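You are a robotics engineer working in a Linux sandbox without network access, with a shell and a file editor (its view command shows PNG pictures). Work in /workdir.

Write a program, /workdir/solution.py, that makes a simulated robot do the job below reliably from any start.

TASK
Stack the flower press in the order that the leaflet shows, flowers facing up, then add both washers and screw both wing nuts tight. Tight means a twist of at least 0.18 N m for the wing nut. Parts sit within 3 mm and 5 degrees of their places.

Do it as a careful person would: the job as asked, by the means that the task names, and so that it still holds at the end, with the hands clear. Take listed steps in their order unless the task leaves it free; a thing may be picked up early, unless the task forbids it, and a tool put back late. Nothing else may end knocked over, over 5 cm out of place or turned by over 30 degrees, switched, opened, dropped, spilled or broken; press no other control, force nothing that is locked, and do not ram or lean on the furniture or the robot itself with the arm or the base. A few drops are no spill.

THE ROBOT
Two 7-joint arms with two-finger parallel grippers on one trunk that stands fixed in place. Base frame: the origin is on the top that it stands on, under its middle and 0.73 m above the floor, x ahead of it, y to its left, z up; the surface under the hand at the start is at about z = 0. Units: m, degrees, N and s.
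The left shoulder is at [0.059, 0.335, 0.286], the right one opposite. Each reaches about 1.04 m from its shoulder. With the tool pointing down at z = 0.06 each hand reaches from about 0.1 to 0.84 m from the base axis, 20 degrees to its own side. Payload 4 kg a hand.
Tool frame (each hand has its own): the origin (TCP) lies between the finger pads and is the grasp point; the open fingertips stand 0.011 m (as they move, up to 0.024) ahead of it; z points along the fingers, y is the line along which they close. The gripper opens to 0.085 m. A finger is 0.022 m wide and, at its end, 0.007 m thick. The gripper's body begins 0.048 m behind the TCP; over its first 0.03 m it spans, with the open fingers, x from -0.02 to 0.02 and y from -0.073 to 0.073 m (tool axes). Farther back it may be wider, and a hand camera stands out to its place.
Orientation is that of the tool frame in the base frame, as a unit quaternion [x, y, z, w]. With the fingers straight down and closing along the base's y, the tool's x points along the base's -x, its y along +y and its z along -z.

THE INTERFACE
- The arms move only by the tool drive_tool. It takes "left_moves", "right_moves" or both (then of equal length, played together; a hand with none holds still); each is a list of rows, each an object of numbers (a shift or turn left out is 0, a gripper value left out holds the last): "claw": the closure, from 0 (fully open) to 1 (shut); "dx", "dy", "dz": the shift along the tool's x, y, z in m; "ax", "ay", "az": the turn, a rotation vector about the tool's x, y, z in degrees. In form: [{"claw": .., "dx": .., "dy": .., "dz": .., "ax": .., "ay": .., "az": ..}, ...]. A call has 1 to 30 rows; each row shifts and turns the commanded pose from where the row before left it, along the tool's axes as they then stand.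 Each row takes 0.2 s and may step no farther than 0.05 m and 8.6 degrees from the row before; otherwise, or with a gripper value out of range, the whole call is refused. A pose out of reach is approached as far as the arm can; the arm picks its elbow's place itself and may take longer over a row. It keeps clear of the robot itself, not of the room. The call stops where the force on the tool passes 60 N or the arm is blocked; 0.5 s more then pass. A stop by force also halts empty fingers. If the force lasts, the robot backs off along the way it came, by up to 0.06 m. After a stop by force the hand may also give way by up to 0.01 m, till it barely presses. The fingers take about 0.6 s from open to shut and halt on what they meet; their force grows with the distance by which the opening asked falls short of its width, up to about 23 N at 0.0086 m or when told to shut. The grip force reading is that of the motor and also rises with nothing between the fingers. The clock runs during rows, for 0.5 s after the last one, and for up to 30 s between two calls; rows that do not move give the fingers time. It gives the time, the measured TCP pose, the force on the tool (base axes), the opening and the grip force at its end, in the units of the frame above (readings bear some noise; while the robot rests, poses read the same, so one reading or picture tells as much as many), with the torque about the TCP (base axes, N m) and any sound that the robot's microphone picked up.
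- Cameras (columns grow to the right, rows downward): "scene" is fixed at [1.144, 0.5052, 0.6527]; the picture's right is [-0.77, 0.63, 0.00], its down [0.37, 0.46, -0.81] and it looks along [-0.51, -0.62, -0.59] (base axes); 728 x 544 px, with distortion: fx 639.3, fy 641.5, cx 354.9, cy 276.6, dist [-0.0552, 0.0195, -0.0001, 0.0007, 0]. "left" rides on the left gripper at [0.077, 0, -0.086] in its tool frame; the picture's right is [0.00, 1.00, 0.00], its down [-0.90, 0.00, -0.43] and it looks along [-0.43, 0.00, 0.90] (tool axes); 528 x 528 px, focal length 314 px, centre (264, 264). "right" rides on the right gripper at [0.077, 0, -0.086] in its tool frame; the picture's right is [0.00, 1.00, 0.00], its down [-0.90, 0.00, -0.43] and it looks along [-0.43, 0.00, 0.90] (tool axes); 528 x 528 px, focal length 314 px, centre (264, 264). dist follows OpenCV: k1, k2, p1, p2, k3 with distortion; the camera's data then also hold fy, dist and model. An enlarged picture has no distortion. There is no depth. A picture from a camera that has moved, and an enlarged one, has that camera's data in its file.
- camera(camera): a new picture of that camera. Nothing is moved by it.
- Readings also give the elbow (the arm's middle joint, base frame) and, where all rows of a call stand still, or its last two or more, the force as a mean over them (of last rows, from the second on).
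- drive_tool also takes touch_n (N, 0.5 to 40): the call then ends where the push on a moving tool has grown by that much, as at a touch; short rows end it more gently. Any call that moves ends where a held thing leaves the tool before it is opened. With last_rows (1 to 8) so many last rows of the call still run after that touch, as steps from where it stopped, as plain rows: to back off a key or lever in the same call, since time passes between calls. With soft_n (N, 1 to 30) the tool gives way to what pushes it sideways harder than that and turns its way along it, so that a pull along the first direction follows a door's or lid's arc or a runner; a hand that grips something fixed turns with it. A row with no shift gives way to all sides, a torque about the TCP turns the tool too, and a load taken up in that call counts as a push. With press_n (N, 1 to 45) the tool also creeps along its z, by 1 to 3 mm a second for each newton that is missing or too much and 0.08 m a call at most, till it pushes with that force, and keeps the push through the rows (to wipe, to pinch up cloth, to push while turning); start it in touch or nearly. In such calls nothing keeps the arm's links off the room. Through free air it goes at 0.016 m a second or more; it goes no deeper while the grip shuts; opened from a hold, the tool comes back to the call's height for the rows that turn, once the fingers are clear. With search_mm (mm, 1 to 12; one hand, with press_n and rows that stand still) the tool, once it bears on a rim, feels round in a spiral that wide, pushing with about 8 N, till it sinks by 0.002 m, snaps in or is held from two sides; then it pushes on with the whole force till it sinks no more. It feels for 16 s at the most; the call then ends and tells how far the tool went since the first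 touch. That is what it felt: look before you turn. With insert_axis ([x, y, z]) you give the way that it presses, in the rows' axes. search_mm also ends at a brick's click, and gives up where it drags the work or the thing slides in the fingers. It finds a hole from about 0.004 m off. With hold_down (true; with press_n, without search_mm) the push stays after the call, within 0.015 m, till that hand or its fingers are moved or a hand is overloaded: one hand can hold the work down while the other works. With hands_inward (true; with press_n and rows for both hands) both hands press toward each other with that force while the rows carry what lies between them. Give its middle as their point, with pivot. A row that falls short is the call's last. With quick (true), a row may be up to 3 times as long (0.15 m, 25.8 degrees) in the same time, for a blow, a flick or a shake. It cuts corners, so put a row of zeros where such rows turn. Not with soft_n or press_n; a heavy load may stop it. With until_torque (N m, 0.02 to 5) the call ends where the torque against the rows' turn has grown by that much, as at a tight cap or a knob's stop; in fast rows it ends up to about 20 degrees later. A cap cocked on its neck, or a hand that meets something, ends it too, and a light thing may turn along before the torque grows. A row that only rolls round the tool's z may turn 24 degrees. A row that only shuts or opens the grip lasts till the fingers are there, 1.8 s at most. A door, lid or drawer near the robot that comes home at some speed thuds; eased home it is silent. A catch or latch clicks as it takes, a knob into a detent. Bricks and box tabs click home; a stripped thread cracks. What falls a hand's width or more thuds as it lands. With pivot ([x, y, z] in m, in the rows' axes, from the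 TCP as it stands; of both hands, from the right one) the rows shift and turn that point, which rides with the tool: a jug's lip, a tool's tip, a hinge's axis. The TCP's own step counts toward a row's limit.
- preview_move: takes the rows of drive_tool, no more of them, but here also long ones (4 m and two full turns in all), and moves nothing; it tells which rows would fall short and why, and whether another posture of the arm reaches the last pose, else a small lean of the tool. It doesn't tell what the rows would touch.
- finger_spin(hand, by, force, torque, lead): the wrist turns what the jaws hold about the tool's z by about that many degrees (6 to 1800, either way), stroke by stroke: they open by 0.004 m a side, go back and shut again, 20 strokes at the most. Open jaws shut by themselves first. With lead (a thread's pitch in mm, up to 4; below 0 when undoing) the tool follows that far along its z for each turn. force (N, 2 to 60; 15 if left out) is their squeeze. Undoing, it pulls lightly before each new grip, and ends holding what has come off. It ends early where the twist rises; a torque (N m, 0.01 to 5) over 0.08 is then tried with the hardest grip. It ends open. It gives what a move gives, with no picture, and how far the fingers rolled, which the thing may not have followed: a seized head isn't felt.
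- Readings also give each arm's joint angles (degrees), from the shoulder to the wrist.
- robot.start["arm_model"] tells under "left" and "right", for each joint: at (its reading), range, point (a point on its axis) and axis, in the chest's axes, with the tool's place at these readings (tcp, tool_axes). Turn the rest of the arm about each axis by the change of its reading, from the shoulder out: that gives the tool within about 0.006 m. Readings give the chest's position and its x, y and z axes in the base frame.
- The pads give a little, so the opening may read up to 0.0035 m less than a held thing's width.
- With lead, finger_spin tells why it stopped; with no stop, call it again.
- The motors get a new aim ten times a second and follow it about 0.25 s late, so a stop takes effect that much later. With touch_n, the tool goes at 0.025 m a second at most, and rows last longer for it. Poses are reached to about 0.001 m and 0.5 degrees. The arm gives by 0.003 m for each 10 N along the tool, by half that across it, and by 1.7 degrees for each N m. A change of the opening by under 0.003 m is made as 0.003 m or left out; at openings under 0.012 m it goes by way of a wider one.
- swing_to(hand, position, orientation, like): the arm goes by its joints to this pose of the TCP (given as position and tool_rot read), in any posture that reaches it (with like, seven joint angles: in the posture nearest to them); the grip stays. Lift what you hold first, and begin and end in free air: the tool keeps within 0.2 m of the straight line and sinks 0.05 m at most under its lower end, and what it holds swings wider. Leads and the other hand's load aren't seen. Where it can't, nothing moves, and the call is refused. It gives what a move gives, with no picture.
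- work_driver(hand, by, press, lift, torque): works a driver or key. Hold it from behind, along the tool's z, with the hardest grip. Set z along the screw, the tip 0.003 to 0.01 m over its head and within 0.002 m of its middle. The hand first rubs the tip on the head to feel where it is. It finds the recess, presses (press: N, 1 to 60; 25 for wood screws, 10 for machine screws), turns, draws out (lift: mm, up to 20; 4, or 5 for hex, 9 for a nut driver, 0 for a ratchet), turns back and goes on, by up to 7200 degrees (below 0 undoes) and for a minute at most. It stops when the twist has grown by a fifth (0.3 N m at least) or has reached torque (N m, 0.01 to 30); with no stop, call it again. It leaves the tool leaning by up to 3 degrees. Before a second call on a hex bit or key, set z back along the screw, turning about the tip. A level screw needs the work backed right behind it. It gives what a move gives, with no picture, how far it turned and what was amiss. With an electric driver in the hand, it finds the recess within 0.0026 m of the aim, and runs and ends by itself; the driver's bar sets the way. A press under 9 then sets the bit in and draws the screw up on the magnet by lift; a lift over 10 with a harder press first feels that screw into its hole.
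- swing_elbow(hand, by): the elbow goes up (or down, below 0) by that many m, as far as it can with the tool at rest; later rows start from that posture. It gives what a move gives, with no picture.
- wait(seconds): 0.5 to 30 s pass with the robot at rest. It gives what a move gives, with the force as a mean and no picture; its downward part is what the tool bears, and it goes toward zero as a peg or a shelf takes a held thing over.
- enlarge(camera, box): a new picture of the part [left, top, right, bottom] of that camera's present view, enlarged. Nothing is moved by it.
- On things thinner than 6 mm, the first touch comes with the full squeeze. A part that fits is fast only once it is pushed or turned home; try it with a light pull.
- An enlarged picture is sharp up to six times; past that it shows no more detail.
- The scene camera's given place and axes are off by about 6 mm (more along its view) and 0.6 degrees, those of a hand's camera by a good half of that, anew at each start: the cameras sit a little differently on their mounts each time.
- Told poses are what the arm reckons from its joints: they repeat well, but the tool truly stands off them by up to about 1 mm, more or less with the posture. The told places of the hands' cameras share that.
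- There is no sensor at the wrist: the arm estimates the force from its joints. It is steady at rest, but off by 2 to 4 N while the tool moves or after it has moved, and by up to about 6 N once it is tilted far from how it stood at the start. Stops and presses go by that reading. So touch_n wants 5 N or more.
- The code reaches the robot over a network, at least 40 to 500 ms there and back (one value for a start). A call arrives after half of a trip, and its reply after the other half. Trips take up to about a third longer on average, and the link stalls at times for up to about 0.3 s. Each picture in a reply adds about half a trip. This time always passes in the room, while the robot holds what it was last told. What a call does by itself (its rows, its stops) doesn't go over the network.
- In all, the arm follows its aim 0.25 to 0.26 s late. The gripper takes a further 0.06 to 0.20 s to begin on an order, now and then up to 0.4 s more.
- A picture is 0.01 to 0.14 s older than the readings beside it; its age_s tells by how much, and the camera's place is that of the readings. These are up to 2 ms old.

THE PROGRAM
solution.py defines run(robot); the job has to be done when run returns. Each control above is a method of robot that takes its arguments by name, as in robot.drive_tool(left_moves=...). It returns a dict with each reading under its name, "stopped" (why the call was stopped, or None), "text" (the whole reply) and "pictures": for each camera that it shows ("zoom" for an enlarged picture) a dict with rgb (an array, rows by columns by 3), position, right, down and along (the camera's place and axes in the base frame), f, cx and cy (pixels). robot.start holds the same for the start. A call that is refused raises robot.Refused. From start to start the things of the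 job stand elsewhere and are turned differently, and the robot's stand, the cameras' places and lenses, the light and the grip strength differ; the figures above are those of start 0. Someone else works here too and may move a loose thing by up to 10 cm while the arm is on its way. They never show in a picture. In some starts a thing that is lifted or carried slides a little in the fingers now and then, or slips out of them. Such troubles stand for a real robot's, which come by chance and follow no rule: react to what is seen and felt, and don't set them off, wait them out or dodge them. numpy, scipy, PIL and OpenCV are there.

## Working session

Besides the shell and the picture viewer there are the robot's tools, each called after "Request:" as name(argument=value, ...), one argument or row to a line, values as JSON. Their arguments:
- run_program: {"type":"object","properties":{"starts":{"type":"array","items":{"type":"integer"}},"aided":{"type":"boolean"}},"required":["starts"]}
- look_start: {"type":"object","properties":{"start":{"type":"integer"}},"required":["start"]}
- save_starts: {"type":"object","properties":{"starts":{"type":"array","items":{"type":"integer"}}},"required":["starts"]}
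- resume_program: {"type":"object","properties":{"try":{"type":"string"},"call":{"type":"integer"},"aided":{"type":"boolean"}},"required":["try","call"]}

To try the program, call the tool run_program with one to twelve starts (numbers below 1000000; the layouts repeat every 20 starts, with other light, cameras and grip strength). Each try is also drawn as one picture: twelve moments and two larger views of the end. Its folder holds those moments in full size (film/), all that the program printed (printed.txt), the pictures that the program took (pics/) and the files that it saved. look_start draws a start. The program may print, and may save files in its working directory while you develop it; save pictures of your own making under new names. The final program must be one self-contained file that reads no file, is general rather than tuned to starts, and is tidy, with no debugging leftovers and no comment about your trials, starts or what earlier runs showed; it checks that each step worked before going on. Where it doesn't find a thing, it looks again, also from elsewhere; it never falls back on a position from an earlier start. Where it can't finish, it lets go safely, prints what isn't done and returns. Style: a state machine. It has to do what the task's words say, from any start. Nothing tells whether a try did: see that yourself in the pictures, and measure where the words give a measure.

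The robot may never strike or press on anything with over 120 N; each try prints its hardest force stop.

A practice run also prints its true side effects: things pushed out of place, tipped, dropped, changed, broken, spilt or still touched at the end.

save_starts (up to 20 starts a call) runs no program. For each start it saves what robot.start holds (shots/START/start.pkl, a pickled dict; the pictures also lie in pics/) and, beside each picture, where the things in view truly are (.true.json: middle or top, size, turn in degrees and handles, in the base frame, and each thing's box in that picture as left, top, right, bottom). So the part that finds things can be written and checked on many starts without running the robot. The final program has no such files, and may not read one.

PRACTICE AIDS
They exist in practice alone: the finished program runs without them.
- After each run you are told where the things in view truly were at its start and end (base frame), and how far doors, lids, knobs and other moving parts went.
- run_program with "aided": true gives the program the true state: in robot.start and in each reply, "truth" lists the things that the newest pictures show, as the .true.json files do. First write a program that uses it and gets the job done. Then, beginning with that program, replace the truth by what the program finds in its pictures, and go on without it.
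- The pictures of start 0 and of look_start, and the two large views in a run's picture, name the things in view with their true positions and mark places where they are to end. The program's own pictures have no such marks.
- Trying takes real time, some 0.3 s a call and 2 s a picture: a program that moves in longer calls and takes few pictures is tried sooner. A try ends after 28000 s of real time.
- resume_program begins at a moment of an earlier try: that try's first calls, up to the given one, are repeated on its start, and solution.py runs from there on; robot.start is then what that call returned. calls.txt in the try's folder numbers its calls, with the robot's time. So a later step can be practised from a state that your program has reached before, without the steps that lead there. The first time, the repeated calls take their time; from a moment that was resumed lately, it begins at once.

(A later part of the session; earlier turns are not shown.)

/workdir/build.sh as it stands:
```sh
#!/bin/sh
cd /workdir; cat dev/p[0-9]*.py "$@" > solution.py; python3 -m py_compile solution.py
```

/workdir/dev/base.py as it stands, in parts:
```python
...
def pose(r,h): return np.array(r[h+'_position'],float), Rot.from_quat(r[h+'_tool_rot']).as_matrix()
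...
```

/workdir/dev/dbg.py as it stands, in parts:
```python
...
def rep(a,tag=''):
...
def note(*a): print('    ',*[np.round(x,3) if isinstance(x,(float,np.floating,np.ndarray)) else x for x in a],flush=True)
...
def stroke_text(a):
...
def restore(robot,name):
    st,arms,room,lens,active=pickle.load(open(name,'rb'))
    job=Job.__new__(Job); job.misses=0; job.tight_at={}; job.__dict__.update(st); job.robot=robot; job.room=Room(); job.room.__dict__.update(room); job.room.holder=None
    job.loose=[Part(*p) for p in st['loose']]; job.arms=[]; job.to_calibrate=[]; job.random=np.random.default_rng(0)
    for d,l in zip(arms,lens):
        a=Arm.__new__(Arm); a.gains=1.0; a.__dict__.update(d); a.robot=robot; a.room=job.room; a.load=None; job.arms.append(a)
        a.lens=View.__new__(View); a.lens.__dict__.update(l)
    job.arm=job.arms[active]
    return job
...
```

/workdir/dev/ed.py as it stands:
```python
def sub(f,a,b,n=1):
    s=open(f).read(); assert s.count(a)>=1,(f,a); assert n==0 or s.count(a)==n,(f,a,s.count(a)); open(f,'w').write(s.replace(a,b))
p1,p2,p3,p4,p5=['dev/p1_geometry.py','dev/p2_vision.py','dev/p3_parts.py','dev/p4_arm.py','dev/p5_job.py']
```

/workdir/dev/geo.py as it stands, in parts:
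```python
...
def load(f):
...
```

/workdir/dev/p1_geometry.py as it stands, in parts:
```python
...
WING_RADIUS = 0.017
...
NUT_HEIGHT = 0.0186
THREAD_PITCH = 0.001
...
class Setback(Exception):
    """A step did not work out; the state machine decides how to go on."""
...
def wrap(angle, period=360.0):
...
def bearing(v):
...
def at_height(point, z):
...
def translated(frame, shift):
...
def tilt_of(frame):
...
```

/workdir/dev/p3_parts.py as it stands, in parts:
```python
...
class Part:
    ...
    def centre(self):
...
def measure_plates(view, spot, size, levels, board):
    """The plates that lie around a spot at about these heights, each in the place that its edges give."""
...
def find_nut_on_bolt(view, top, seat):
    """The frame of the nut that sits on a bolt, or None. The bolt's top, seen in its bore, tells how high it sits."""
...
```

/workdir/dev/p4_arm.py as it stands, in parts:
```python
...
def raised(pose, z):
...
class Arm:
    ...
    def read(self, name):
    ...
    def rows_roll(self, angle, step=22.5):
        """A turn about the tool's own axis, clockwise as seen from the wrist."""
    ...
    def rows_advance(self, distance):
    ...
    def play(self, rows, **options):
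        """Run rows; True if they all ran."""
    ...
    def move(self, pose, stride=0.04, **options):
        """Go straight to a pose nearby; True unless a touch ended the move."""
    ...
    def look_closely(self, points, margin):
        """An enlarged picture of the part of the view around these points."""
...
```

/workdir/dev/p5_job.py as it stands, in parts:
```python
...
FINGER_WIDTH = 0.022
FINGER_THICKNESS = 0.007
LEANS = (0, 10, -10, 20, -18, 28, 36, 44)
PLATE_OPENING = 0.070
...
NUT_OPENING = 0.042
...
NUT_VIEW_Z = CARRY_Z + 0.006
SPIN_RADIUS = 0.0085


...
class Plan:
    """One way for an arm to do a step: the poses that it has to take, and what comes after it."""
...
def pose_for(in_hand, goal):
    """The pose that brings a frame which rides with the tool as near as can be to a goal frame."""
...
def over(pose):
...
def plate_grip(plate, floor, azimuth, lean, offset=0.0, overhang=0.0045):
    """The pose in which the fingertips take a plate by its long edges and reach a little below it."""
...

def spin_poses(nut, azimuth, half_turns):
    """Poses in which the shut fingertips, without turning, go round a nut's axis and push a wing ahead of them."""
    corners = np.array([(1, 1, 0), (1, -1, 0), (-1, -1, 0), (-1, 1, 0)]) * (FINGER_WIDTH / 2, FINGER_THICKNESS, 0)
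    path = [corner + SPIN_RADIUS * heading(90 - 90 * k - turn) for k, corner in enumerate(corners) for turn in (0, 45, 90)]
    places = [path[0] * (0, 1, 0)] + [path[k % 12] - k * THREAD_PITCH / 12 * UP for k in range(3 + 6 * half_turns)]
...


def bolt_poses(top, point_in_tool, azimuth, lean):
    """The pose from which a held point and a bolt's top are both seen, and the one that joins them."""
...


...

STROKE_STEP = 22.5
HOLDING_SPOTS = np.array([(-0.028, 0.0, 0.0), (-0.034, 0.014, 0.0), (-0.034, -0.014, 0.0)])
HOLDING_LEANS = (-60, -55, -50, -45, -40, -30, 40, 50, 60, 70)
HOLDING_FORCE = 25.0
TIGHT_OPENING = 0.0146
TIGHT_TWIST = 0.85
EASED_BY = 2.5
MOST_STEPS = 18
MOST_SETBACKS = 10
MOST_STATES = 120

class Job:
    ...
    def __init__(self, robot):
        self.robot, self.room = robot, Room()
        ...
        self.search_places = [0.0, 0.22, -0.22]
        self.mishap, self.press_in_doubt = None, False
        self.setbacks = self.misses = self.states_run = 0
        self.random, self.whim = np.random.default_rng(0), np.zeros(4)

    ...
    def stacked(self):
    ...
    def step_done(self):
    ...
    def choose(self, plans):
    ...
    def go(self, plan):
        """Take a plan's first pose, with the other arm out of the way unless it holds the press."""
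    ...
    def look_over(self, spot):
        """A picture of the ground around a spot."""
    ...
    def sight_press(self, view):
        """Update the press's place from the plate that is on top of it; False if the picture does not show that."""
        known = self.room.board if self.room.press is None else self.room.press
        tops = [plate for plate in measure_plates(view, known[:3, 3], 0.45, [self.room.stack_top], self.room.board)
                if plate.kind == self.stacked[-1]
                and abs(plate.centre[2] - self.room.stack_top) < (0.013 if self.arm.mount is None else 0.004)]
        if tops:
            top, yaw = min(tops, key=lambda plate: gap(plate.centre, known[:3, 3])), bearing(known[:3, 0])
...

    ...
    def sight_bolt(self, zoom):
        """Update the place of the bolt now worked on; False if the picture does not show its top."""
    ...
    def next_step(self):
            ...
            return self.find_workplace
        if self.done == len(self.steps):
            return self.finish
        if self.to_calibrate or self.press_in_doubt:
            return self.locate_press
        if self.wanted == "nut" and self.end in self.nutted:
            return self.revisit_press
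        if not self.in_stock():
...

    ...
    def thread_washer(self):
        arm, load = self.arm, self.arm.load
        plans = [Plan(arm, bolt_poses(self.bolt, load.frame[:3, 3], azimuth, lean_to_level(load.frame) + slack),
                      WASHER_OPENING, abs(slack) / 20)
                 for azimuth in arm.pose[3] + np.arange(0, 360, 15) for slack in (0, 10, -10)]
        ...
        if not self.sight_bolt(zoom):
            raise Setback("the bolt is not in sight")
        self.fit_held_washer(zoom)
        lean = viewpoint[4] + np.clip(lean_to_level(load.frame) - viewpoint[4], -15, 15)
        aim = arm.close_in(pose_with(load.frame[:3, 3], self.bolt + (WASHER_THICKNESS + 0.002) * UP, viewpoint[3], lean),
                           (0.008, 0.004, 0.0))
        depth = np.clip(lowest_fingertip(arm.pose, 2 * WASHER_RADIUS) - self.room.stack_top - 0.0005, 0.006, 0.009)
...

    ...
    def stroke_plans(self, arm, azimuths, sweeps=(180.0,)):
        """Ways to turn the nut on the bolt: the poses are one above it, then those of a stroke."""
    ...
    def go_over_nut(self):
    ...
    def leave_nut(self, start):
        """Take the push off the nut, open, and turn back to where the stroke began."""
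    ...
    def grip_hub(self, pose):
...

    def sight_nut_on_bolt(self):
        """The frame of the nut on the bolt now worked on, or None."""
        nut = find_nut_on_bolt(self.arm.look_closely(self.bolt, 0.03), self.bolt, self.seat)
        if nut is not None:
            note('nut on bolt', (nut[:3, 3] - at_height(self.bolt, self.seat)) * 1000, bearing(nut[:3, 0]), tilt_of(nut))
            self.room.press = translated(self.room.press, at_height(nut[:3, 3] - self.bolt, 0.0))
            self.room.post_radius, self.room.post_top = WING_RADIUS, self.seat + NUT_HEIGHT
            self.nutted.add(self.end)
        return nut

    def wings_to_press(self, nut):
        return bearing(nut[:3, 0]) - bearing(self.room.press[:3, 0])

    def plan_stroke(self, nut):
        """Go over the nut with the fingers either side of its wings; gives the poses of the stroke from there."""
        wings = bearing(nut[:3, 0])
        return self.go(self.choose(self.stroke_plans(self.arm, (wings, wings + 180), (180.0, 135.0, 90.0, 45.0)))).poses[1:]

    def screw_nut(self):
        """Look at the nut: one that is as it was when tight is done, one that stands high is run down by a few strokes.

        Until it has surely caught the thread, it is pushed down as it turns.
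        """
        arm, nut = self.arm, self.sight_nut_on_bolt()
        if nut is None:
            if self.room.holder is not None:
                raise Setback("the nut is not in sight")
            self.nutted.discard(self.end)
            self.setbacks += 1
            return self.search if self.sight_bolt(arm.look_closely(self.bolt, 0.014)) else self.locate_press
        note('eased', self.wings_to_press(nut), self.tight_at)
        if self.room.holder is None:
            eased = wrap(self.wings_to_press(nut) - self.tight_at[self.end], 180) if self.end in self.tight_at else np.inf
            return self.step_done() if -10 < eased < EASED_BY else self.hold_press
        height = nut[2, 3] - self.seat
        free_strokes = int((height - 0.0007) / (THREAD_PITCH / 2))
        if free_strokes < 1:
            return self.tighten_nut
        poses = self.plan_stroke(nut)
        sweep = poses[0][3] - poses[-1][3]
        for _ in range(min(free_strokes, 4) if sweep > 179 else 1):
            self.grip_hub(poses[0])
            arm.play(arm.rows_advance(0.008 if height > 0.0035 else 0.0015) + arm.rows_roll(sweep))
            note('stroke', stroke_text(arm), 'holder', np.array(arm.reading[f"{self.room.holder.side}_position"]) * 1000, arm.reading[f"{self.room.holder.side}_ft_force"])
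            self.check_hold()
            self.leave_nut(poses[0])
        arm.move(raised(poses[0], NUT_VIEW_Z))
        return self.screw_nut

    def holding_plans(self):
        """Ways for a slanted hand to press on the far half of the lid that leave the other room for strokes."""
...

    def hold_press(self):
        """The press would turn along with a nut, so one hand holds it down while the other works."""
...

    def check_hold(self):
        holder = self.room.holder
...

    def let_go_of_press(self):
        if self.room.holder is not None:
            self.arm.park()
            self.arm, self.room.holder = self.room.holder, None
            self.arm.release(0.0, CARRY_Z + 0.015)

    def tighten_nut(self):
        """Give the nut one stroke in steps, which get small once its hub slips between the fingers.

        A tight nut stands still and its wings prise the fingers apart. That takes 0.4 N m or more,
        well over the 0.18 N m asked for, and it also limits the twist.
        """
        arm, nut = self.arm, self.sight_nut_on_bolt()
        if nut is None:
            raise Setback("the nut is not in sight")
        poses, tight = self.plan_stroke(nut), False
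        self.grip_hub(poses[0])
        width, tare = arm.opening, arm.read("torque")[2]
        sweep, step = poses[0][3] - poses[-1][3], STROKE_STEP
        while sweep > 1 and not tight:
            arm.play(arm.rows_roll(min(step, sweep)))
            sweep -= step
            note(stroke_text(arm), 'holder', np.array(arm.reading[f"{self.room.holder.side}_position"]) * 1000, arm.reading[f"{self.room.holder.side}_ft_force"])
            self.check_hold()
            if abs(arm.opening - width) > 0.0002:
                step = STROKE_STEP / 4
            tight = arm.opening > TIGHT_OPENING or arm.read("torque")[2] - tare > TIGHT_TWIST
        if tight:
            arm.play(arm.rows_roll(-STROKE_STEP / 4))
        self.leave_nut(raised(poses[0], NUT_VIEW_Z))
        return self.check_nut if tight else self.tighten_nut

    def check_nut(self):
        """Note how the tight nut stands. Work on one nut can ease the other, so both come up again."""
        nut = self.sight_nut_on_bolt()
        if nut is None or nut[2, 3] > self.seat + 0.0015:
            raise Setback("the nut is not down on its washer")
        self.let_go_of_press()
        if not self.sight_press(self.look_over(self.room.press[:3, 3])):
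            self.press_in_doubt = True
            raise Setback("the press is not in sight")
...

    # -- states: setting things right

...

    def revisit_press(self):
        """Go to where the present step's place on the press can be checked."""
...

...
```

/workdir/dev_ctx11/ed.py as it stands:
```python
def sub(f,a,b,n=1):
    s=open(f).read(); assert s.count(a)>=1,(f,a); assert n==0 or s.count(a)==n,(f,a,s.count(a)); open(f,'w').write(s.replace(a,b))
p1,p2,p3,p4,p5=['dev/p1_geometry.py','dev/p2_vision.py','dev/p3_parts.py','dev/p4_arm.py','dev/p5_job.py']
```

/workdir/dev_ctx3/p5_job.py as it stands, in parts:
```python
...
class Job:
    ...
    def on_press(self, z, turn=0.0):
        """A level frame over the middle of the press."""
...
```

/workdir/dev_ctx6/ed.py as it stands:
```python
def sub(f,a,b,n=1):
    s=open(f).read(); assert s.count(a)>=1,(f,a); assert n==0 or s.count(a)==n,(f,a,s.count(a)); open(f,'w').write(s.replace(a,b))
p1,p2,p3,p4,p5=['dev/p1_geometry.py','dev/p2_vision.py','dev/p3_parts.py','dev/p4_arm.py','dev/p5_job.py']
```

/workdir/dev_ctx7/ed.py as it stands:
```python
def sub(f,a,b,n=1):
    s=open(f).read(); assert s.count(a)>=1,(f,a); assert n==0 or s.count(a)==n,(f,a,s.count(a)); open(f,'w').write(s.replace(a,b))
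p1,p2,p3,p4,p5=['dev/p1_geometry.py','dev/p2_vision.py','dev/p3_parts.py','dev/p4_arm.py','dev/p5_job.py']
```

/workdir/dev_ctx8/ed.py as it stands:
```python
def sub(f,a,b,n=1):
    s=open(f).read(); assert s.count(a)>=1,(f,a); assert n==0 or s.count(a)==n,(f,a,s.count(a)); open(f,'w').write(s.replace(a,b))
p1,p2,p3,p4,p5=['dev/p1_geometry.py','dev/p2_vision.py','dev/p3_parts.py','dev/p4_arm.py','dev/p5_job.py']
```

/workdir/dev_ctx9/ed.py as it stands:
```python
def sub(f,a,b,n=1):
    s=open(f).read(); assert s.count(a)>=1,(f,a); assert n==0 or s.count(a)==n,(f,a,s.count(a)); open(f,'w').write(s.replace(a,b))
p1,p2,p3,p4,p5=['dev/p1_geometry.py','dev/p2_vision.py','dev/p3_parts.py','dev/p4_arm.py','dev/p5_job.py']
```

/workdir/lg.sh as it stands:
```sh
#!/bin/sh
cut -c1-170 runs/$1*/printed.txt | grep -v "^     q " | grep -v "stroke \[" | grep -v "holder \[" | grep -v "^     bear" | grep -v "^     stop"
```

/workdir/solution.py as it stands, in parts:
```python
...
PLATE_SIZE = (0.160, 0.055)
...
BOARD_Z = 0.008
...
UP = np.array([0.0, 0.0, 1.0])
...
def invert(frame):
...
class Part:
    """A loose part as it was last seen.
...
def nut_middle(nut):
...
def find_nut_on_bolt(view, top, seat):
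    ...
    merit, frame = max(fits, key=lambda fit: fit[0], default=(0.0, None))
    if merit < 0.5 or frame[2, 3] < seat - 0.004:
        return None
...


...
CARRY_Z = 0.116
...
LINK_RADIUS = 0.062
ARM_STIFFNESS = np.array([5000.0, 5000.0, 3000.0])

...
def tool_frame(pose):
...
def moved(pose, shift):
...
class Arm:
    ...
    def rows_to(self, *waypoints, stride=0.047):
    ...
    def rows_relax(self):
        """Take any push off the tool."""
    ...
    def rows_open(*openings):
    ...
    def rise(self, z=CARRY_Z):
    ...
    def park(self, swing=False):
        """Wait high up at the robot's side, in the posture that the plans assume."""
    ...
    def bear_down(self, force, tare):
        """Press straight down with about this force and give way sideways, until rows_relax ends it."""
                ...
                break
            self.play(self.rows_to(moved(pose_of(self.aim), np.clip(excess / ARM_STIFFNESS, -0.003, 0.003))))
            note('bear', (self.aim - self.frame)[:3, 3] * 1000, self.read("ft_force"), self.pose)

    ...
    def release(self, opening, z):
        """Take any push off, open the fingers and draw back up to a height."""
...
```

```bash
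cd /workdir; cp -r dev dev_ctx12b; cat > /tmp/ed13.py <<'EOF'
exec(open('dev/ed.py').read())
import re
s=open(p5).read()
# drop the spin experiment
s=s.replace("FINGER_THICKNESS = 0.007\n","").replace("SPIN_RADIUS = 0.0085\n","")
a=s.index("def spin_poses"); b=s.index("def bolt_poses"); s=s[:a]+s[b:]
a=s.index("    def sight_nut_on_bolt"); b=s.index("    def wings_to_press")
s=s[:a]+'''    def sight_nut_on_bolt(self):
        """The frame of the nut on the bolt now worked on, or None if it is not seen from three sides."""
        arm, tried, nut = self.arm, [], None
        while nut is None and len(tried) < 3:
            if tried:
                self.go(self.choose([Plan(arm, [np.array([*at_height(self.bolt, NUT_VIEW_Z), azimuth, 0.0])], NUT_OPENING)
                                     for azimuth in range(0, 360, 15) if np.abs(wrap(np.array(tried) - azimuth)).min() > 40]))
            tried.append(arm.pose[3])
            nut = find_nut_on_bolt(arm.look_closely(self.bolt, 0.03), self.bolt, self.seat)
        if nut is not None:
            note('nut on bolt', (nut[:3, 3] - at_height(self.bolt, self.seat)) * 1000, bearing(nut[:3, 0]), tilt_of(nut))
            self.room.press = translated(self.room.press, at_height(nut[:3, 3] - self.bolt, 0.0))
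            self.room.post_radius, self.room.post_top = WING_RADIUS, self.seat + NUT_HEIGHT
            self.nut_heights[self.end] = nut[2, 3] - self.seat
        elif self.nut_heights.get(self.end, np.inf) < CAUGHT_HEIGHT:
            self.press_in_doubt = True
            raise Setback("the nut is not in sight")
        return nut

'''+s[b:]
a=s.index("    def screw_nut"); b=s.index("    def holding_plans")
s=s[:a]+'''    def screw_nut(self):
        """Look at the nut: one that is as it was when tight is done, one that stands high is run down by a few strokes.

        The hand pushes down as it turns, so that the nut catches the thread and the press stays put.
        """
        arm, nut = self.arm, self.sight_nut_on_bolt()
        if nut is None:
            self.nut_heights.pop(self.end, None)
            self.setbacks += 1
            return self.search if self.sight_bolt(arm.look_closely(self.bolt, 0.014)) else self.locate_press
        note('eased', self.wings_to_press(nut), self.tight_at)
        if self.end in self.tight_at:
            eased = wrap(self.wings_to_press(nut) - self.tight_at[self.end], 180)
            return self.step_done() if -10 < eased < EASED_BY else self.hold_press
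        height = self.nut_heights[self.end]
        if height > CAUGHT_HEIGHT:
            self.free_turn = np.inf
        free_strokes = int(min(360 * (height - LOW_HEIGHT) / THREAD_PITCH, self.free_turn) / 180)
        if free_strokes < 1:
            return self.hold_press
        poses = self.plan_stroke(nut)
        sweep = poses[0][3] - poses[-1][3]
        for _ in range(min(free_strokes, 4) if sweep > 179 else 1):
            self.grip_hub(poses[0])
            arm.play(arm.rows_advance(0.008) + arm.rows_roll(sweep))
            note('stroke', stroke_text(arm))
            self.leave_nut(poses[0])
        arm.move(raised(poses[0], NUT_VIEW_Z))
        return self.screw_nut

'''+s[b:]
open(p5,'w').write(s)
EOF
grep -n "nutted" dev/*.py
```

```text
dev/p5_job.py:136:        self.nutted, self.tight_at = set(), {}
dev/p5_job.py:352:        if self.wanted == "nut" and self.end in self.nutted:
dev/p5_job.py:822:            self.nutted.add(self.end)
dev/p5_job.py:842:            self.nutted.discard(self.end)
```

```bash
cd /workdir; ls runs | tail -20; for r in $(ls -d runs/*start106 runs/*start118 runs/027*); do echo $r; grep -E "nut on bolt|> tighten|> check_nut|> hold|> start_nut|press \[" $r/printed.txt | cut -c1-80 | sed -n '/start_nut/,$p' | head -60; done 2>/dev/null | head -150
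```

```text
027_start2
028_start106
029_start116
029_start118
030_start116
031_start116
032_start116
033_start116
034_start116
035_start116
036_start123
036_start127
036_start131
036_start137
037_start127
038_start127
039_start135
045_start135
046_start0
047_start135
runs/027_start2
> start_nut ('nut', -1) t 829.4 n 569 cpu 18
     nut on bolt [ 0.211 -0.122  4.763] 149.435 0.285
     nut on bolt [ 0.272 -0.331  3.023] 171.381 0.563
     nut on bolt [-0.208 -0.525  1.657] 177.199 0.413
     nut on bolt [-0.071 -0.25   1.098] -1.353 0.684
> hold_press ('nut', -1) t 966.4 n 619 cpu 22
> tighten_nut ('nut', -1) t 995.0 n 629 cpu 23
     nut on bolt [-0.038 -0.212  1.052] -0.22 0.436
> tighten_nut ('nut', -1) t 1012.6 n 641 cpu 24
     nut on bolt [-0.229 -0.141  0.662] -0.495 0.478
> tighten_nut ('nut', -1) t 1028.2 n 653 cpu 25
     nut on bolt [-0.272  0.1    0.124] -0.08 0.798
> tighten_nut ('nut', -1) t 1043.0 n 665 cpu 26
     nut on bolt [ 0.185  0.075 -0.495] 0.807 0.808
> tighten_nut ('nut', -1) t 1058.3 n 677 cpu 27
     nut on bolt [ 0.118  0.079 -0.977] 1.864 0.56
> tighten_nut ('nut', -1) t 1090.0 n 691 cpu 29
     nut on bolt [-0.148  0.41  -1.682] 2.138 0.583
> check_nut ('nut', -1) t 1106.2 n 704 cpu 30
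     nut on bolt [ 0.936  5.877 -0.997] 41.46 1.103
     press [ 0.417 -0.174  0.063] 5.46
     nut on bolt [-1.014  0.541 -0.216] 62.701 1.033
> hold_press ('nut', 1) t 1132.0 n 713 cpu 36
> tighten_nut ('nut', 1) t 1147.3 n 721 cpu 37
     nut on bolt [ 0.164 -0.24  -1.399] 62.392 1.02
> check_nut ('nut', 1) t 1157.0 n 728 cpu 38
     nut on bolt [-0.207 -5.187 -1.754] 53.622 1.001
runs/028_start106
> start_nut ('nut', 1) t 522.1 n 369 cpu 66
     nut on bolt [0.115 0.194 5.114] 100.554 0.455
     nut on bolt [-0.119  0.914  3.348] 121.954 1.268
     nut on bolt [-0.304  1.217  1.702] 143.586 1.361
     nut on bolt [0.166 0.176 0.886] 147.5 1.466
> hold_press ('nut', 1) t 634.6 n 420 cpu 70
> tighten_nut ('nut', 1) t 654.7 n 429 cpu 72
     nut on bolt [-0.054  0.026  0.415] 147.488 1.797
> tighten_nut ('nut', 1) t 674.1 n 441 cpu 73
     nut on bolt [-0.255 -0.426  0.165] 148.248 0.568
> tighten_nut ('nut', 1) t 691.2 n 453 cpu 74
     nut on bolt [-0.164 -0.245 -0.37 ] 149.27 0.579
> tighten_nut ('nut', 1) t 707.6 n 465 cpu 75
     nut on bolt [ 0.27   0.248 -0.936] 150.939 1.073
> tighten_nut ('nut', 1) t 723.1 n 477 cpu 76
     nut on bolt [ 0.325  0.795 -1.413] 175.531 1.432
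> check_nut ('nut', 1) t 732.2 n 484 cpu 77
     nut on bolt [ 6.619  3.921 -1.548] 171.088 1.044
     press [0.444 0.021 0.063] 127.693
> start_nut ('nut', -1) t 906.7 n 555 cpu 123
     nut on bolt [-0.333 -0.293  5.045] 159.721 0.663
     nut on bolt [ 1.55  -0.366  3.511] 167.408 0.706
     nut on bolt [ 1.113 -1.034  1.521] 8.897 0.931
     nut on bolt [ 0.014 -0.412  1.13 ] 9.545 0.562
> hold_press ('nut', -1) t 1060.1 n 607 cpu 128
> tighten_nut ('nut', -1) t 1080.5 n 615 cpu 129
     nut on bolt [0.181 0.251 1.417] 8.832 1.614
> tighten_nut ('nut', -1) t 1097.5 n 627 cpu 130
     nut on bolt [-0.326 -0.113  0.913] 10.296 0.602
> tighten_nut ('nut', -1) t 1123.8 n 640 cpu 133
     nut on bolt [ 0.194 -0.369  0.38 ] 11.363 0.585
> tighten_nut ('nut', -1) t 1149.0 n 653 cpu 134
     nut on bolt [ 0.053 -0.235 -0.165] 12.607 0.377
> tighten_nut ('nut', -1) t 1174.5 n 666 cpu 136
     nut on bolt [-0.306  0.078 -0.592] 14.253 0.865
> tighten_nut ('nut', -1) t 1191.3 n 678 cpu 137
     nut on bolt [-0.311 -0.157 -1.065] 18.376 1.645
> check_nut ('nut', -1) t 1203.5 n 687 cpu 138
     nut on bolt [-6.632 -3.362 -1.33 ] 148.482 3.601
     press [0.452 0.02  0.062] 118.414
     nut on bolt [-1.616 -0.123 -0.336] 161.864 0.53
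> hold_press ('nut', 1) t 1235.1 n 697 cpu 146
> tighten_nut ('nut', 1) t 1258.6 n 707 cpu 147
     nut on bolt [-0.048 -0.184 -2.297] 160.854 1.424
> check_nut ('nut', 1) t 1270.3 n 714 cpu 148
     nut on bolt [10.48   4.048 -2.   ] 156.268 1.283
runs/029_start118
> start_nut ('nut', 1) t 561.1 n 420 cpu 65
     nut on bolt [0.109 0.019 5.381] 151.727 0.319
     nut on bolt [-1.396 -0.112  4.502] 172.863 1.017
     nut on bolt [ 1.519 -0.957  1.646] 13.505 0.944
     nut on bolt [2.967 0.65  1.426] 34.272 0.836
     nut on bolt [-0.585  0.9    0.603] 80.022 0.948
> hold_press ('nut', 1) t 689.2 n 474 cpu 71
     press [ 0.527 -0.083  0.064] -149.843
     nut on bolt [-0.362  1.394  1.095] 80.711 2.1
> hold_press ('nut', 1) t 735.8 n 494 cpu 79
> tighten_nut ('nut', 1) t 758.1 n 505 cpu 81
     nut on bolt [-0.251 -0.342  0.987] 80.19 1.646
> tighten_nut ('nut', 1) t 775.9 n 517 cpu 82
     nut on bolt [-0.136 -0.902  0.241] 82.832 0.431
> tighten_nut ('nut', 1) t 793.6 n 529 cpu 83
     nut on bolt [-0.782 -0.081 -0.386] 84.297 0.195
> tighten_nut ('nut', 1) t 808.0 n 541 cpu 84
     nut on bolt [-0.301  0.051 -0.903] 85.483 0.13
> tighten_nut ('nut', 1) t 823.5 n 553 cpu 85
     nut on bolt [-0.605 -1.201 -2.885] 88.642 0.448
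> tighten_nut ('nut', 1) t 838.8 n 565 cpu 86
     nut on bolt [-0.272 -0.163 -3.044] 91.411 0.733
> check_nut ('nut', 1) t 849.5 n 575 cpu 87
     nut on bolt [-1.486  2.709 -2.021] 58.678 1.343
     press [ 0.525 -0.085  0.064] -151.616
> start_nut ('nut', -1) t 947.4 n 637 cpu 107
     nut on bolt [0.192 0.715 4.932] 138.481 0.801
     nut on bolt [-0.033  0.613  4.357] 158.219 0.699
     nut on bolt [0.205 0.094 1.646] 178.746 0.354
     nut on bolt [0.586 0.286 1.348] 1.323 0.558
     nut on bolt [0.261 0.134 0.87 ] 2.877 0.653
> hold_press ('nut', -1) t 1067.5 n 691 cpu 112
> tighten_nut ('nut', -1) t 1082.7 n 700 cpu 113
     nut on bolt [1.232 0.261 0.549] 3.453 1.734
> tighten_nut ('nut', -1) t 1102.0 n 712 cpu 115
     nut on bolt [ 1.361 -0.405  0.135] 3.634 0.268
> tighten_nut ('nut', -1) t 1117.5 n 724 cpu 116
     nut on bolt [ 0.311  0.626 -0.541] 4.307 0.237
> tighten_nut ('nut', -1) t 1132.9 n 736 cpu 117
     nut on bolt [-0.161  0.568 -1.726] 5.844 0.984
> tighten_nut ('nut', -1) t 1147.8 n 748 cpu 118
     nut on bolt [-0.359  0.424 -2.188] 8.195 1.034
> tighten_nut ('nut', -1) t 1163.0 n 760 cpu 119
     nut on bolt [-0.755 -0.208 -3.851] 11.231 1.193
> check_nut ('nut', -1) t 1175.4 n 771 cpu 120
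     nut on bolt [ 1.604 -4.119 -3.221] 136.552 1.657
     press [ 0.527 -0.081  0.067] -154.137
     nut on bolt [ 0.415 -1.527 -0.366] 63.894 1.942
> hold_press ('nut', 1) t 1198.0 n 780 cpu 123
> tighten_nut ('nut', 1) t 1218.1 n 791 cpu 124
     nut on bolt [-0.129  0.227 -1.453] 64.047 2.11
> check_nut ('nut', 1) t 1231.2 n 800 cpu 125
     nut on bolt [-1.861  2.556 -2.66 ] 54.888 1.483
     press [ 0.527 -0.081  0.068] -155.328
     nut on bolt [ 0.862 -0.967 -0.917] 136.081 1.723
     nut on bolt [-0.586  1.17  -0.905] 55.637 1.594
```

```bash
cd /workdir; python3 - <<'EOF'
s=open('/tmp/ed13.py').read()
s=s.replace('''        height = self.nut_heights[self.end]
        if height > CAUGHT_HEIGHT:
            self.free_turn = np.inf
        free_strokes = int(min(360 * (height - LOW_HEIGHT) / THREAD_PITCH, self.free_turn) / 180)
        if free_strokes < 1:
            return self.hold_press
''','''        height = self.nut_heights[self.end]
        free_turn = min(360 * (height - LOW_HEIGHT) / THREAD_PITCH, FREE_TURN - self.turned)
        free_strokes = 4 if height > CAUGHT_HEIGHT else min(int(free_turn / 180), 4)
        if free_strokes < 1:
            return self.hold_press
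''').replace('''range(min(free_strokes, 4) if sweep > 179 else 1):
            self.grip_hub(poses[0])
''','''range(free_strokes if sweep > 179 else 1):
            self.grip_hub(poses[0])
            self.turned += sweep
''')
exec(s)
exec(open('dev/ed.py').read())
sub(p5,"        self.nutted, self.tight_at = set(), {}\n","        self.nut_heights, self.tight_at, self.turned = {}, {}, 0.0\n")
sub(p5,"        self.mishap, self.press_in_doubt = None, False\n","        self.mishap, self.press_home, self.press_in_doubt = None, None, False\n")
sub(p5,'''        if self.done == len(self.steps):
            return self.finish
        if self.to_calibrate or self.press_in_doubt:
            return self.locate_press
        if self.wanted == "nut" and self.end in self.nutted:
''','''        if self.press_is_astray() and not self.setbacks:
            return self.straighten_press
        if self.done == len(self.steps):
            return self.finish
        if self.to_calibrate or self.press_in_doubt:
            return self.locate_press
        if self.wanted == "nut" and self.end in self.nut_heights:
''')
sub(p5,'''STROKE_STEP = 22.5
''','''STROKE_STEP = 22.5
FREE_TURN = 2200.0
CAUGHT_HEIGHT = 0.0035
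LOW_HEIGHT = -0.0012
TIGHTENING_STEPS = (30.0, 6.0)
''')
sub(p5,'''        arm, load = self.arm, self.arm.load
        plans = list(self.stroke_plans(arm, range(0, 360, 10)))
''','''        arm, load, self.turned = self.arm, self.arm.load, 0.0
        plans = list(self.stroke_plans(arm, range(0, 360, 10)))
''')
sub(p5,'''            raise Setback("the bolt is not in sight")
        zoom = arm.look_closely(nut_middle(arm.frame @ load.frame), 0.02)
''','''            raise Setback("the bolt is not in sight")
        if self.press_home is None:
            self.press_home = self.room.press
        zoom = arm.look_closely(nut_middle(arm.frame @ load.frame), 0.02)
''')
s=open(p5).read()
a=s.index("    def hold_press"); b=s.index("    def check_hold")
s=s[:a]+'''    def resight_press(self):
        if not self.sight_press(self.look_over(self.room.press[:3, 3])):
            self.press_in_doubt = True
            raise Setback("the press is not in sight")

    def hold_press(self):
        """The press would turn along with a seated nut, so one hand holds it down while the other works."""
        if self.end not in self.tight_at:
            self.resight_press()
        pose = self.go(self.choose(self.holding_plans())).poses[1]
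        holder = self.arm
        holder.move(moved(pose, 0.008 * UP))
        self.room.holder, tare = holder, np.array(holder.read("ft_force"))
        self.go_over_nut()
        self.plan_stroke(self.nut_on_bolt())
        if not holder.move(moved(pose, -0.008 * UP), touch_n=6):
            holder.bear_down(HOLDING_FORCE, tare)
        rep(holder, 'holding')
        if abs(holder.pose[2] - pose[2]) > 0.005 or holder.read("ft_force")[2] - tare[2] < HOLDING_FORCE - 8:
            raise Setback("the fingers did not come down on the lid")
        return self.tighten_nut

'''+s[b:]
a=s.index("    def let_go_of_press"); b=s.index("    # -- states: setting things right")
s=s[:a]+'''    def let_go_of_press(self):
        if self.room.holder is not None:
            self.arm.park()
            self.arm, self.room.holder = self.room.holder, None
            self.arm.release(0.0, CARRY_Z + 0.015)

    def tighten_nut(self):
        """Give the nut one stroke in steps, which get small once its hub slips between the fingers.

        A tight nut stands still and its wings prise the fingers apart. That takes 0.4 N m or more,
        well over the 0.18 N m asked for, and it also limits the twist.
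        """
        arm, holder, (step, small_step) = self.arm, self.room.holder, TIGHTENING_STEPS
        poses, tight = self.plan_stroke(self.nut_on_bolt()), False
        self.grip_hub(poses[0])
        width, tare, sweep = arm.opening, arm.read("torque")[2], poses[0][3] - poses[-1][3]
        while sweep > 1 and not tight:
            arm.play(arm.rows_roll(min(step, sweep)))
            sweep -= step
            note(stroke_text(arm), 'holder', np.array(arm.reading[f"{self.room.holder.side}_position"]) * 1000, arm.reading[f"{self.room.holder.side}_ft_force"])
            self.check_hold()
            if abs(arm.opening - width) > 0.0002:
                step = small_step
            tight = arm.opening > TIGHT_OPENING or arm.read("torque")[2] - tare > TIGHT_TWIST
        if not tight:
            self.leave_nut(raised(poses[0], NUT_VIEW_Z))
            return self.tighten_nut
        arm.play(arm.rows_roll(-small_step))
        arm.play(arm.rows_relax() + arm.rows_open(NUT_OPENING))
        holder.play(holder.rows_relax() + holder.rows_to(moved(holder.pose, 0.008 * UP)))
        arm.rise(NUT_VIEW_Z)
        return self.check_nut

    def check_nut(self):
        """Note how the tight nut stands. Work on one nut can ease the other, so both come up again."""
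        nut = self.nut_on_bolt()
        if nut[2, 3] > self.seat + 0.0015:
            raise Setback("the nut is not down on its washer")
        self.let_go_of_press()
        self.resight_press()
        self.tight_at[self.end] = self.wings_to_press(nut)
        if self.done < MOST_STEPS:
            self.steps[self.done + 1:] = [("nut", -self.end), ("nut", self.end)]
        return self.step_done()

'''+s[b:]
a=s.index("    def wings_to_press")
s=s[:a]+'''    def nut_on_bolt(self):
        nut = self.sight_nut_on_bolt()
        if nut is None:
            raise Setback("the nut is not in sight")
        return nut

'''+s[a:]
a=s.index("    def revisit_press")
s=s[:a]+'''    def press_is_astray(self):
        if self.press_home is None:
            return False
        drift = invert(self.press_home) @ self.room.press
        return abs(bearing(drift[:3, 0])) > ASTRAY_TURN or np.linalg.norm(drift[:3, 3]) > ASTRAY_SHIFT

    def straighten_press(self):
        """Take the lid by its long edges and slide the press back to where it stood before the nuts went on."""
        room, lid = self.room, Part("lid", self.room.on_press(self.room.stack_top))
        home = self.press_home @ invert(room.press) @ lid.frame
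        plans = []
        for arm, side, lean in itertools.product(self.arms, (0, 180), LEANS):
            grip = plate_grip(lid, BOARD_Z, lid.yaw + side, lean, overhang=-0.005)
            goal = pose_for(invert(tool_frame(grip)) @ lid.frame, home)
            plans.append(Plan(arm, [over(grip), grip, goal, over(goal)], PLATE_OPENING, abs(lean) / 60))
        _, grip, goal, above = self.go(self.choose(plans)).poses
        arm = self.arm
        arm.move(moved(grip, 0.022 * UP))
        if not arm.move(grip, touch_n=6):
            raise Setback("the fingers met something beside the lid")
        arm.play(arm.rows_open(0.0))
        rep(arm, 'on the lid')
        if abs(arm.opening - PLATE_SIZE[1]) > 0.004:
            raise Setback("the fingers missed the lid")
        arm.move(goal, stride=0.005)
        rep(arm, 'straightened')
        arm.release(PLATE_OPENING, above[2])
        room.press = self.press_home
        self.resight_press()
        if self.press_is_astray():
            raise Setback("the press is not back in its place")
        return self.next_step

'''+s[a:]
open(p5,'w').write(s)
sub(p5,"EASED_BY = 2.5\n","EASED_BY = 2.5\nASTRAY_TURN = 12.0\nASTRAY_SHIFT = 0.02\n")
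sub(p5,'''        elif self.nut_heights.get(self.end, np.inf) < CAUGHT_HEIGHT:
            self.press_in_doubt = True
            raise Setback("the nut is not in sight")
        return nut
''','''        return nut
''')
sub(p5,'''        if nut is None:
            self.nut_heights.pop(self.end, None)
''','''        if nut is None:
            if self.nut_heights.get(self.end, np.inf) < CAUGHT_HEIGHT:
                self.press_in_doubt = True
                raise Setback("the nut is not in sight")
            self.nut_heights.pop(self.end, None)
''')
sub(p3,"frame[2, 3] < seat - 0.004","frame[2, 3] < seat - 0.006")
sub(p4,"np.clip(excess / ARM_STIFFNESS, -0.003, 0.003)","np.clip(excess / ARM_STIFFNESS, -0.008, 0.008)")
sub(p4,"ARM_STIFFNESS = np.array([5000.0, 5000.0, 3000.0])","ARM_STIFFNESS = np.array([5000.0, 5000.0, 2200.0])")
EOF
./build.sh dev/dbg.py; grep -n "def sight_press" -A14 dev/p5_job.py | head -3; python3 -m pyflakes solution.py 2>/dev/null | head
```

```text
302:    def sight_press(self, view):
303-        """Update the press's place from the plate that is on top of it; False if the picture does not show that."""
304-        known = self.room.board if self.room.press is None else self.room.press
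```

```bash
cd /workdir; python3 - <<'EOF'
exec(open('dev/ed.py').read())
sub(p5,"if self.press_is_astray() and not self.setbacks:","if self.press_is_astray() and self.setbacks < 2 and not self.press_in_doubt:")
sub(p5,'''        tops = [plate for plate in measure_plates(view, known[:3, 3], 0.45, [self.room.stack_top], self.room.board)
                if plate.kind == self.stacked[-1]
                and abs(plate.centre[2] - self.room.stack_top) < (0.013 if self.arm.mount is None else 0.004)]
''','''        slack = 0.013 if self.arm.mount is None or "lid" in self.stacked else 0.004
        tops = [plate for plate in measure_plates(view, known[:3, 3], 0.45, [self.room.stack_top], self.room.board)
                if plate.kind == self.stacked[-1] and abs(plate.centre[2] - self.room.stack_top) < slack]
''')
sub('dev/dbg.py',"job.misses=0; job.tight_at={};","job.misses=0; job.tight_at={}; job.nut_heights={}; job.turned=0; job.press_home=None;")
EOF
./build.sh dev/dbg.py
```

```text
(no output)
```

Request:
run_program(
  starts=[1016],
)

```text
start 1016: the program ran to its end; ended at 1451 s after 732 calls; force stops 0; side effects: none; picture: runs/048_start1016/film.png
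truly, at the start (base frame, m): press base middle [0.407, 0.053, 0.041], turned 135.0 degrees; cardboard spacer middle [0.688, -0.048, 0.017], turned 133.0 degrees; fern blotter middle [0.246, 0.274, 0.016], turned 136.0 degrees; cardboard spacer middle [0.186, 0.214, 0.017], turned 134.0 degrees; poppy blotter middle [0.628, -0.108, 0.016], turned 133.0 degrees; cardboard spacer middle [0.569, -0.17, 0.017], turned 136.0 degrees; marigold blotter middle [0.126, 0.154, 0.016], turned 134.0 degrees; cardboard spacer middle [0.306, 0.334, 0.017], turned 133.0 degrees; lavender blotter middle [0.507, -0.228, 0.016], turned 136.0 degrees; cardboard spacer middle [0.497, 0.143, 0.017], turned 134.0 degrees; press lid middle [0.551, -0.019, 0.02], turned -127.0 degrees; washer middle [0.354, 0.191, 0.016], turned 135.0 degrees; wing nut middle [0.391, -0.025, 0.015], turned 169.0 degrees; wing nut middle [0.403, 0.132, 0.015], turned -41.0 degrees; blue project board middle [0.407, 0.053, 0.008], turned 135.0 degrees; flower press leaflet middle [0.264, -0.212, 0.133], turned 135.0 degrees
truly, at the end (base frame, m): press base middle [0.406, 0.052, 0.041], turned 135.0 degrees; cardboard spacer middle [0.406, 0.051, 0.043], turned 135.0 degrees; fern blotter middle [0.407, 0.052, 0.027], turned 135.0 degrees; cardboard spacer middle [0.407, 0.052, 0.03], turned 135.0 degrees; poppy blotter middle [0.407, 0.052, 0.034], turned 135.0 degrees; cardboard spacer middle [0.406, 0.053, 0.037], turned 135.0 degrees; marigold blotter middle [0.406, 0.052, 0.04], turned 135.0 degrees; cardboard spacer middle [0.406, 0.052, 0.05], turned 135.0 degrees; lavender blotter middle [0.405, 0.052, 0.046], turned 135.0 degrees; cardboard spacer middle [0.407, 0.052, 0.024], turned 135.0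 degrees; press lid middle [0.406, 0.052, 0.058], turned 135.0 degrees; washer middle [0.359, 0.099, 0.064], turned -136.0 degrees; washer middle [0.453, 0.005, 0.064], turned 13.0 degrees; wing nut middle [0.453, 0.005, 0.074], turned -2.0 degrees; wing nut middle [0.36, 0.099, 0.074], turned -32.0 degrees; yellow t-shirt middle [0.613, -0.444, 0.033], its own corners (two of the hem, then the upper outer ends) [[0.568, -0.466, 0.001], [0.617, -0.423, 0.001], [0.66, -0.371, 0.001], [0.595, -0.517, 0.001]], the middle of its top edge [0.641, -0.411, 0.04], 18% lying open
] [-1.7, -0.5, 26.1]
     [453.4   1.3  91.2] az -26 F [-1.1, -0.9, 0.7] Tz -0.01 w 13.5   holder [451.7 121.1  84. ] [-1.7, -0.6, 26.0]
     [453.2   1.4  91.3] az -55 F [-2.0, -1.8, 0.1] Tz 0.13 w 12.5   holder [451.7 121.1  84. ] [-1.8, -0.6, 26.1]
     [453.    1.5  91.3] az -60 F [-2.7, -2.4, 2.1] Tz 0.77 w 14.0   holder [451.8 121.1  84. ] [-1.6, -0.6, 26.1]
     [453.4   1.   91.3] az -66 F [-3.1, -4.4, 1.8] Tz 0.91 w 16.8   holder [451.8 121.1  84. ] [-1.5, -0.9, 25.8]
> check_nut ('nut', -1) t 1391.9 n 708 cpu 174
     nut on bolt [-1.093 -0.016  0.007] 146.66 1.484
     q r [1, 27, 72, 76, -26, 94, -33] swivel -36 [-0.3 -0.4  1.5] [-0.1 -0.4 -0.3]
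     plan left [ 0.436  0.065  0.258 46.     0.   ] 0.697
     q l [6, 30, -46, 85, 22, 74, -101] swivel 24 [-0.3  0.7 -0.5] [-0.   0.1  0. ]
     press [0.437 0.066 0.065] 103.887
     STEP DONE 14 job715.pkl
> straighten_press ('nut', 1) t 1409.6 n 715 cpu 177
     plan left [  0.437   0.066   0.137 283.887   0.   ] 0.669
     q l [-3, 52, -70, 97, 52, 70, -3] swivel 52 [0.3 0.7 0.7] [-0.2 -0.2  0.3]
     on the lid l p [435.8  66.2  76.3] [-76.   -0.1] err [-1.   0.2 -0.3] F [0.2, -1.0, 0.3] w 0.0548  
     straightened l p [404.8  52.3  76.4] [-45.4  -0.2] err [-0.1 -0.  -0.2] F [2.2, -1.0, -1.5] w 0.0548  
     plan left [   0.405    0.052    0.258 -134.       0.   ] 0.678
     q l [-4, 52, -91, 88, 52, 92, 48] swivel 66 [ 0.2  0.6 -0.3] [-0.2 -0.1 -0. ]
     press [0.405 0.052 0.063] 134.746
> revisit_press ('nut', 1) t 1427.5 n 724 cpu 178
     plan left [ 0.358  0.099  0.122 20.     0.   ] 0.649
     q l [-84, 41, -90, 74, 42, 102, 25] swivel 60 [-1.1  0.7 -1.2] [ 0.1 -0.2 -0.2]
     q l [18, 27, -27, 114, 18, 43, -76] swivel 14 [-0.3  1.   0.6] [ 0.2 -0.1 -0.1]
> screw_nut ('nut', 1) t 1440.5 n 727 cpu 178
     nut on bolt [ 0.508 -1.498 -0.521] 148.207 1.928
     eased 13.461 {1: 12.514039319068004, -1: 42.77306342645049}
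     STEP DONE 15 job728.pkl
> revisit_press ('nut', -1) t 1440.5 n 728 cpu 179
     plan left [ 0.452  0.004  0.122 20.     0.   ] 0.7
     q l [25, 41, -25, 88, 20, 56, -76] swivel 18 [-0.2 -0.1  0.6] [ 0.4 -0.3 -0. ]
> screw_nut ('nut', -1) t 1443.4 n 729 cpu 179
     nut on bolt [ 0.859  0.622 -0.371] -1.624 1.162
     eased -136.371 {1: 12.514039319068004, -1: 42.77306342645049}
     STEP DONE 16 job730.pkl
> finish  t 1443.4 n 730 cpu 180
     q l [-40, 17, 4, 75, -1, 88, -66] swivel 0 [-0.5  0.4 -0.6] [-0.2 -0.1  0.1]
The press is stacked and both wing nuts are tight.
```

```bash
cd /workdir; ./lg.sh 048 | grep -v "^     plan" | grep -v "^     stock" | cut -c1-130 | grep -E "^>|Setback|SOUND|STEP" | awk '{print}' | head -150 | cut -c1-70 | paste - - | head -90
```

```text
> find_workplace  t 0 n 0 cpu 1	> read_leaflet  t 13.7 n 5 cpu 3
> locate_press ('spacer', 0) t 21.2 n 7 cpu 5	> calibrate ('spacer', 0) t 25.1 n 9 cpu 10
> calibrate ('spacer', 0) t 57.4 n 27 cpu 14	> take_plate ('spacer', 0) t 86.5 n 44 cpu 18
> thread_plate ('spacer', 0) t 112.3 n 52 cpu 20	> check_stack ('spacer', 0) t 130.5 n 69 cpu 21
     STEP DONE 1 job70.pkl	> search ('fern', 0) t 130.5 n 70 cpu 21
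> take_plate ('fern', 0) t 145.8 n 74 cpu 24	> thread_plate ('fern', 0) t 160.4 n 80 cpu 26
> check_stack ('fern', 0) t 177.6 n 95 cpu 27	     STEP DONE 2 job96.pkl
> take_plate ('spacer', 0) t 177.6 n 96 cpu 27	> thread_plate ('spacer', 0) t 204.9 n 104 cpu 30
> check_stack ('spacer', 0) t 221.2 n 118 cpu 31	     STEP DONE 3 job119.pkl
> search ('poppy', 0) t 221.2 n 119 cpu 31	> take_plate ('poppy', 0) t 225.6 n 121 cpu 34
> thread_plate ('poppy', 0) t 243.4 n 127 cpu 37	> check_stack ('poppy', 0) t 261.7 n 142 cpu 38
     STEP DONE 4 job143.pkl	> take_plate ('spacer', 0) t 261.7 n 143 cpu 38
> thread_plate ('spacer', 0) t 273.5 n 149 cpu 40	> check_stack ('spacer', 0) t 292.1 n 165 cpu 41
     STEP DONE 5 job166.pkl	> take_plate ('marigold', 0) t 292.1 n 166 cpu 41
> thread_plate ('marigold', 0) t 304.7 n 172 cpu 43	Setback: the marigold slipped out of the fingers.
> recover ('marigold', 0) t 307.2 n 173 cpu 43	> revisit_press ('marigold', 0) t 308.4 n 174 cpu 43
> check_stack ('marigold', 0) t 313.6 n 175 cpu 43	> search ('marigold', 0) t 313.6 n 176 cpu 43
> take_plate ('marigold', 0) t 317.5 n 178 cpu 50	Setback: the fingers missed the marigold.
> recover ('marigold', 0) t 338.9 n 184 cpu 55	> revisit_press ('marigold', 0) t 341.7 n 186 cpu 55
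> check_stack ('marigold', 0) t 354.5 n 189 cpu 55	> search ('marigold', 0) t 354.5 n 190 cpu 56
> take_plate ('marigold', 0) t 357.2 n 192 cpu 66	> thread_plate ('marigold', 0) t 384.5 n 198 cpu 72
> check_stack ('marigold', 0) t 400.8 n 214 cpu 73	     STEP DONE 6 job215.pkl
> take_plate ('spacer', 0) t 400.8 n 215 cpu 73	> thread_plate ('spacer', 0) t 413.6 n 221 cpu 76
> check_stack ('spacer', 0) t 432.8 n 239 cpu 77	     STEP DONE 7 job240.pkl
> take_plate ('lavender', 0) t 432.8 n 240 cpu 77	> thread_plate ('lavender', 0) t 450.4 n 247 cpu 79
> check_stack ('lavender', 0) t 469.5 n 264 cpu 79	     STEP DONE 8 job265.pkl
> take_plate ('spacer', 0) t 469.5 n 265 cpu 79	> thread_plate ('spacer', 0) t 487.8 n 272 cpu 81
> check_stack ('spacer', 0) t 504.5 n 289 cpu 82	     STEP DONE 9 job290.pkl
> take_plate ('lid', 0) t 504.5 n 290 cpu 82	> thread_plate ('lid', 0) t 517.1 n 296 cpu 84
> put_down ('lid', 0) t 520.3 n 301 cpu 85	> take_plate ('lid', 0) t 533.5 n 306 cpu 87
> thread_plate ('lid', 0) t 545.5 n 312 cpu 89	> check_stack ('lid', 0) t 560.3 n 326 cpu 90
     STEP DONE 10 job327.pkl	> search ('washer', 1) t 560.3 n 327 cpu 90
> take_washer ('washer', 1) t 563.8 n 329 cpu 90	> lift_washer ('washer', 1) t 578.1 n 340 cpu 91
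> thread_washer ('washer', 1) t 582.1 n 342 cpu 92	> check_washer ('washer', 1) t 595.9 n 354 cpu 92
     STEP DONE 11 job355.pkl	> take_washer ('washer', -1) t 595.9 n 355 cpu 92
> lift_washer ('washer', -1) t 616.6 n 365 cpu 93	> thread_washer ('washer', -1) t 619.8 n 367 cpu 93
> check_washer ('washer', -1) t 632.6 n 379 cpu 94	     STEP DONE 12 job380.pkl
> search ('nut', 1) t 632.6 n 380 cpu 94	> take_nut ('nut', 1) t 635.6 n 382 cpu 99
> stand_nut ('nut', 1) t 663.5 n 392 cpu 104	> take_nut ('nut', 1) t 679.0 n 398 cpu 104
> lift_nut ('nut', 1) t 692.1 n 406 cpu 108	> start_nut ('nut', 1) t 695.4 n 408 cpu 108
> screw_nut ('nut', 1) t 716.8 n 419 cpu 109	> screw_nut ('nut', 1) t 770.2 n 436 cpu 110
> screw_nut ('nut', 1) t 822.0 n 453 cpu 112	> screw_nut ('nut', 1) t 873.5 n 470 cpu 114
> hold_press ('nut', 1) t 873.5 n 471 cpu 115	> tighten_nut ('nut', 1) t 916.0 n 485 cpu 121
> tighten_nut ('nut', 1) t 931.1 n 494 cpu 122	> check_nut ('nut', 1) t 946.9 n 505 cpu 124
     STEP DONE 13 job511.pkl	> straighten_press ('nut', -1) t 959.5 n 511 cpu 127
> take_nut ('nut', -1) t 976.8 n 520 cpu 129	> shift_nut ('nut', -1) t 1004.7 n 531 cpu 133
> put_down ('nut', -1) t 1008.5 n 533 cpu 133	> take_nut ('nut', -1) t 1015.9 n 538 cpu 133
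> take_nut ('nut', -1) t 1017.5 n 540 cpu 134	> stand_nut ('nut', -1) t 1032.7 n 547 cpu 140
> take_nut ('nut', -1) t 1040.5 n 553 cpu 140	> stand_nut ('nut', -1) t 1053.1 n 560 cpu 145
> take_nut ('nut', -1) t 1061.3 n 566 cpu 145	> stand_nut ('nut', -1) t 1074.8 n 574 cpu 149
> take_nut ('nut', -1) t 1082.7 n 580 cpu 149	> stand_nut ('nut', -1) t 1095.8 n 588 cpu 154
> take_nut ('nut', -1) t 1103.4 n 594 cpu 154	> stand_nut ('nut', -1) t 1117.7 n 603 cpu 158
> take_nut ('nut', -1) t 1131.8 n 609 cpu 158	> lift_nut ('nut', -1) t 1144.8 n 618 cpu 162
> start_nut ('nut', -1) t 1148.7 n 620 cpu 162	> screw_nut ('nut', -1) t 1168.2 n 629 cpu 162
> screw_nut ('nut', -1) t 1221.4 n 646 cpu 164	> screw_nut ('nut', -1) t 1278.4 n 663 cpu 166
> screw_nut ('nut', -1) t 1334.6 n 680 cpu 167	> hold_press ('nut', -1) t 1334.6 n 681 cpu 168
> tighten_nut ('nut', -1) t 1373.7 n 694 cpu 173	> check_nut ('nut', -1) t 1391.9 n 708 cpu 174
     STEP DONE 14 job715.pkl	> straighten_press ('nut', 1) t 1409.6 n 715 cpu 177
> revisit_press ('nut', 1) t 1427.5 n 724 cpu 178	> screw_nut ('nut', 1) t 1440.5 n 727 cpu 178
     STEP DONE 15 job728.pkl	> revisit_press ('nut', -1) t 1440.5 n 728 cpu 179
> screw_nut ('nut', -1) t 1443.4 n 729 cpu 179	     STEP DONE 16 job730.pkl
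> finish  t 1443.4 n 730 cpu 180	
```

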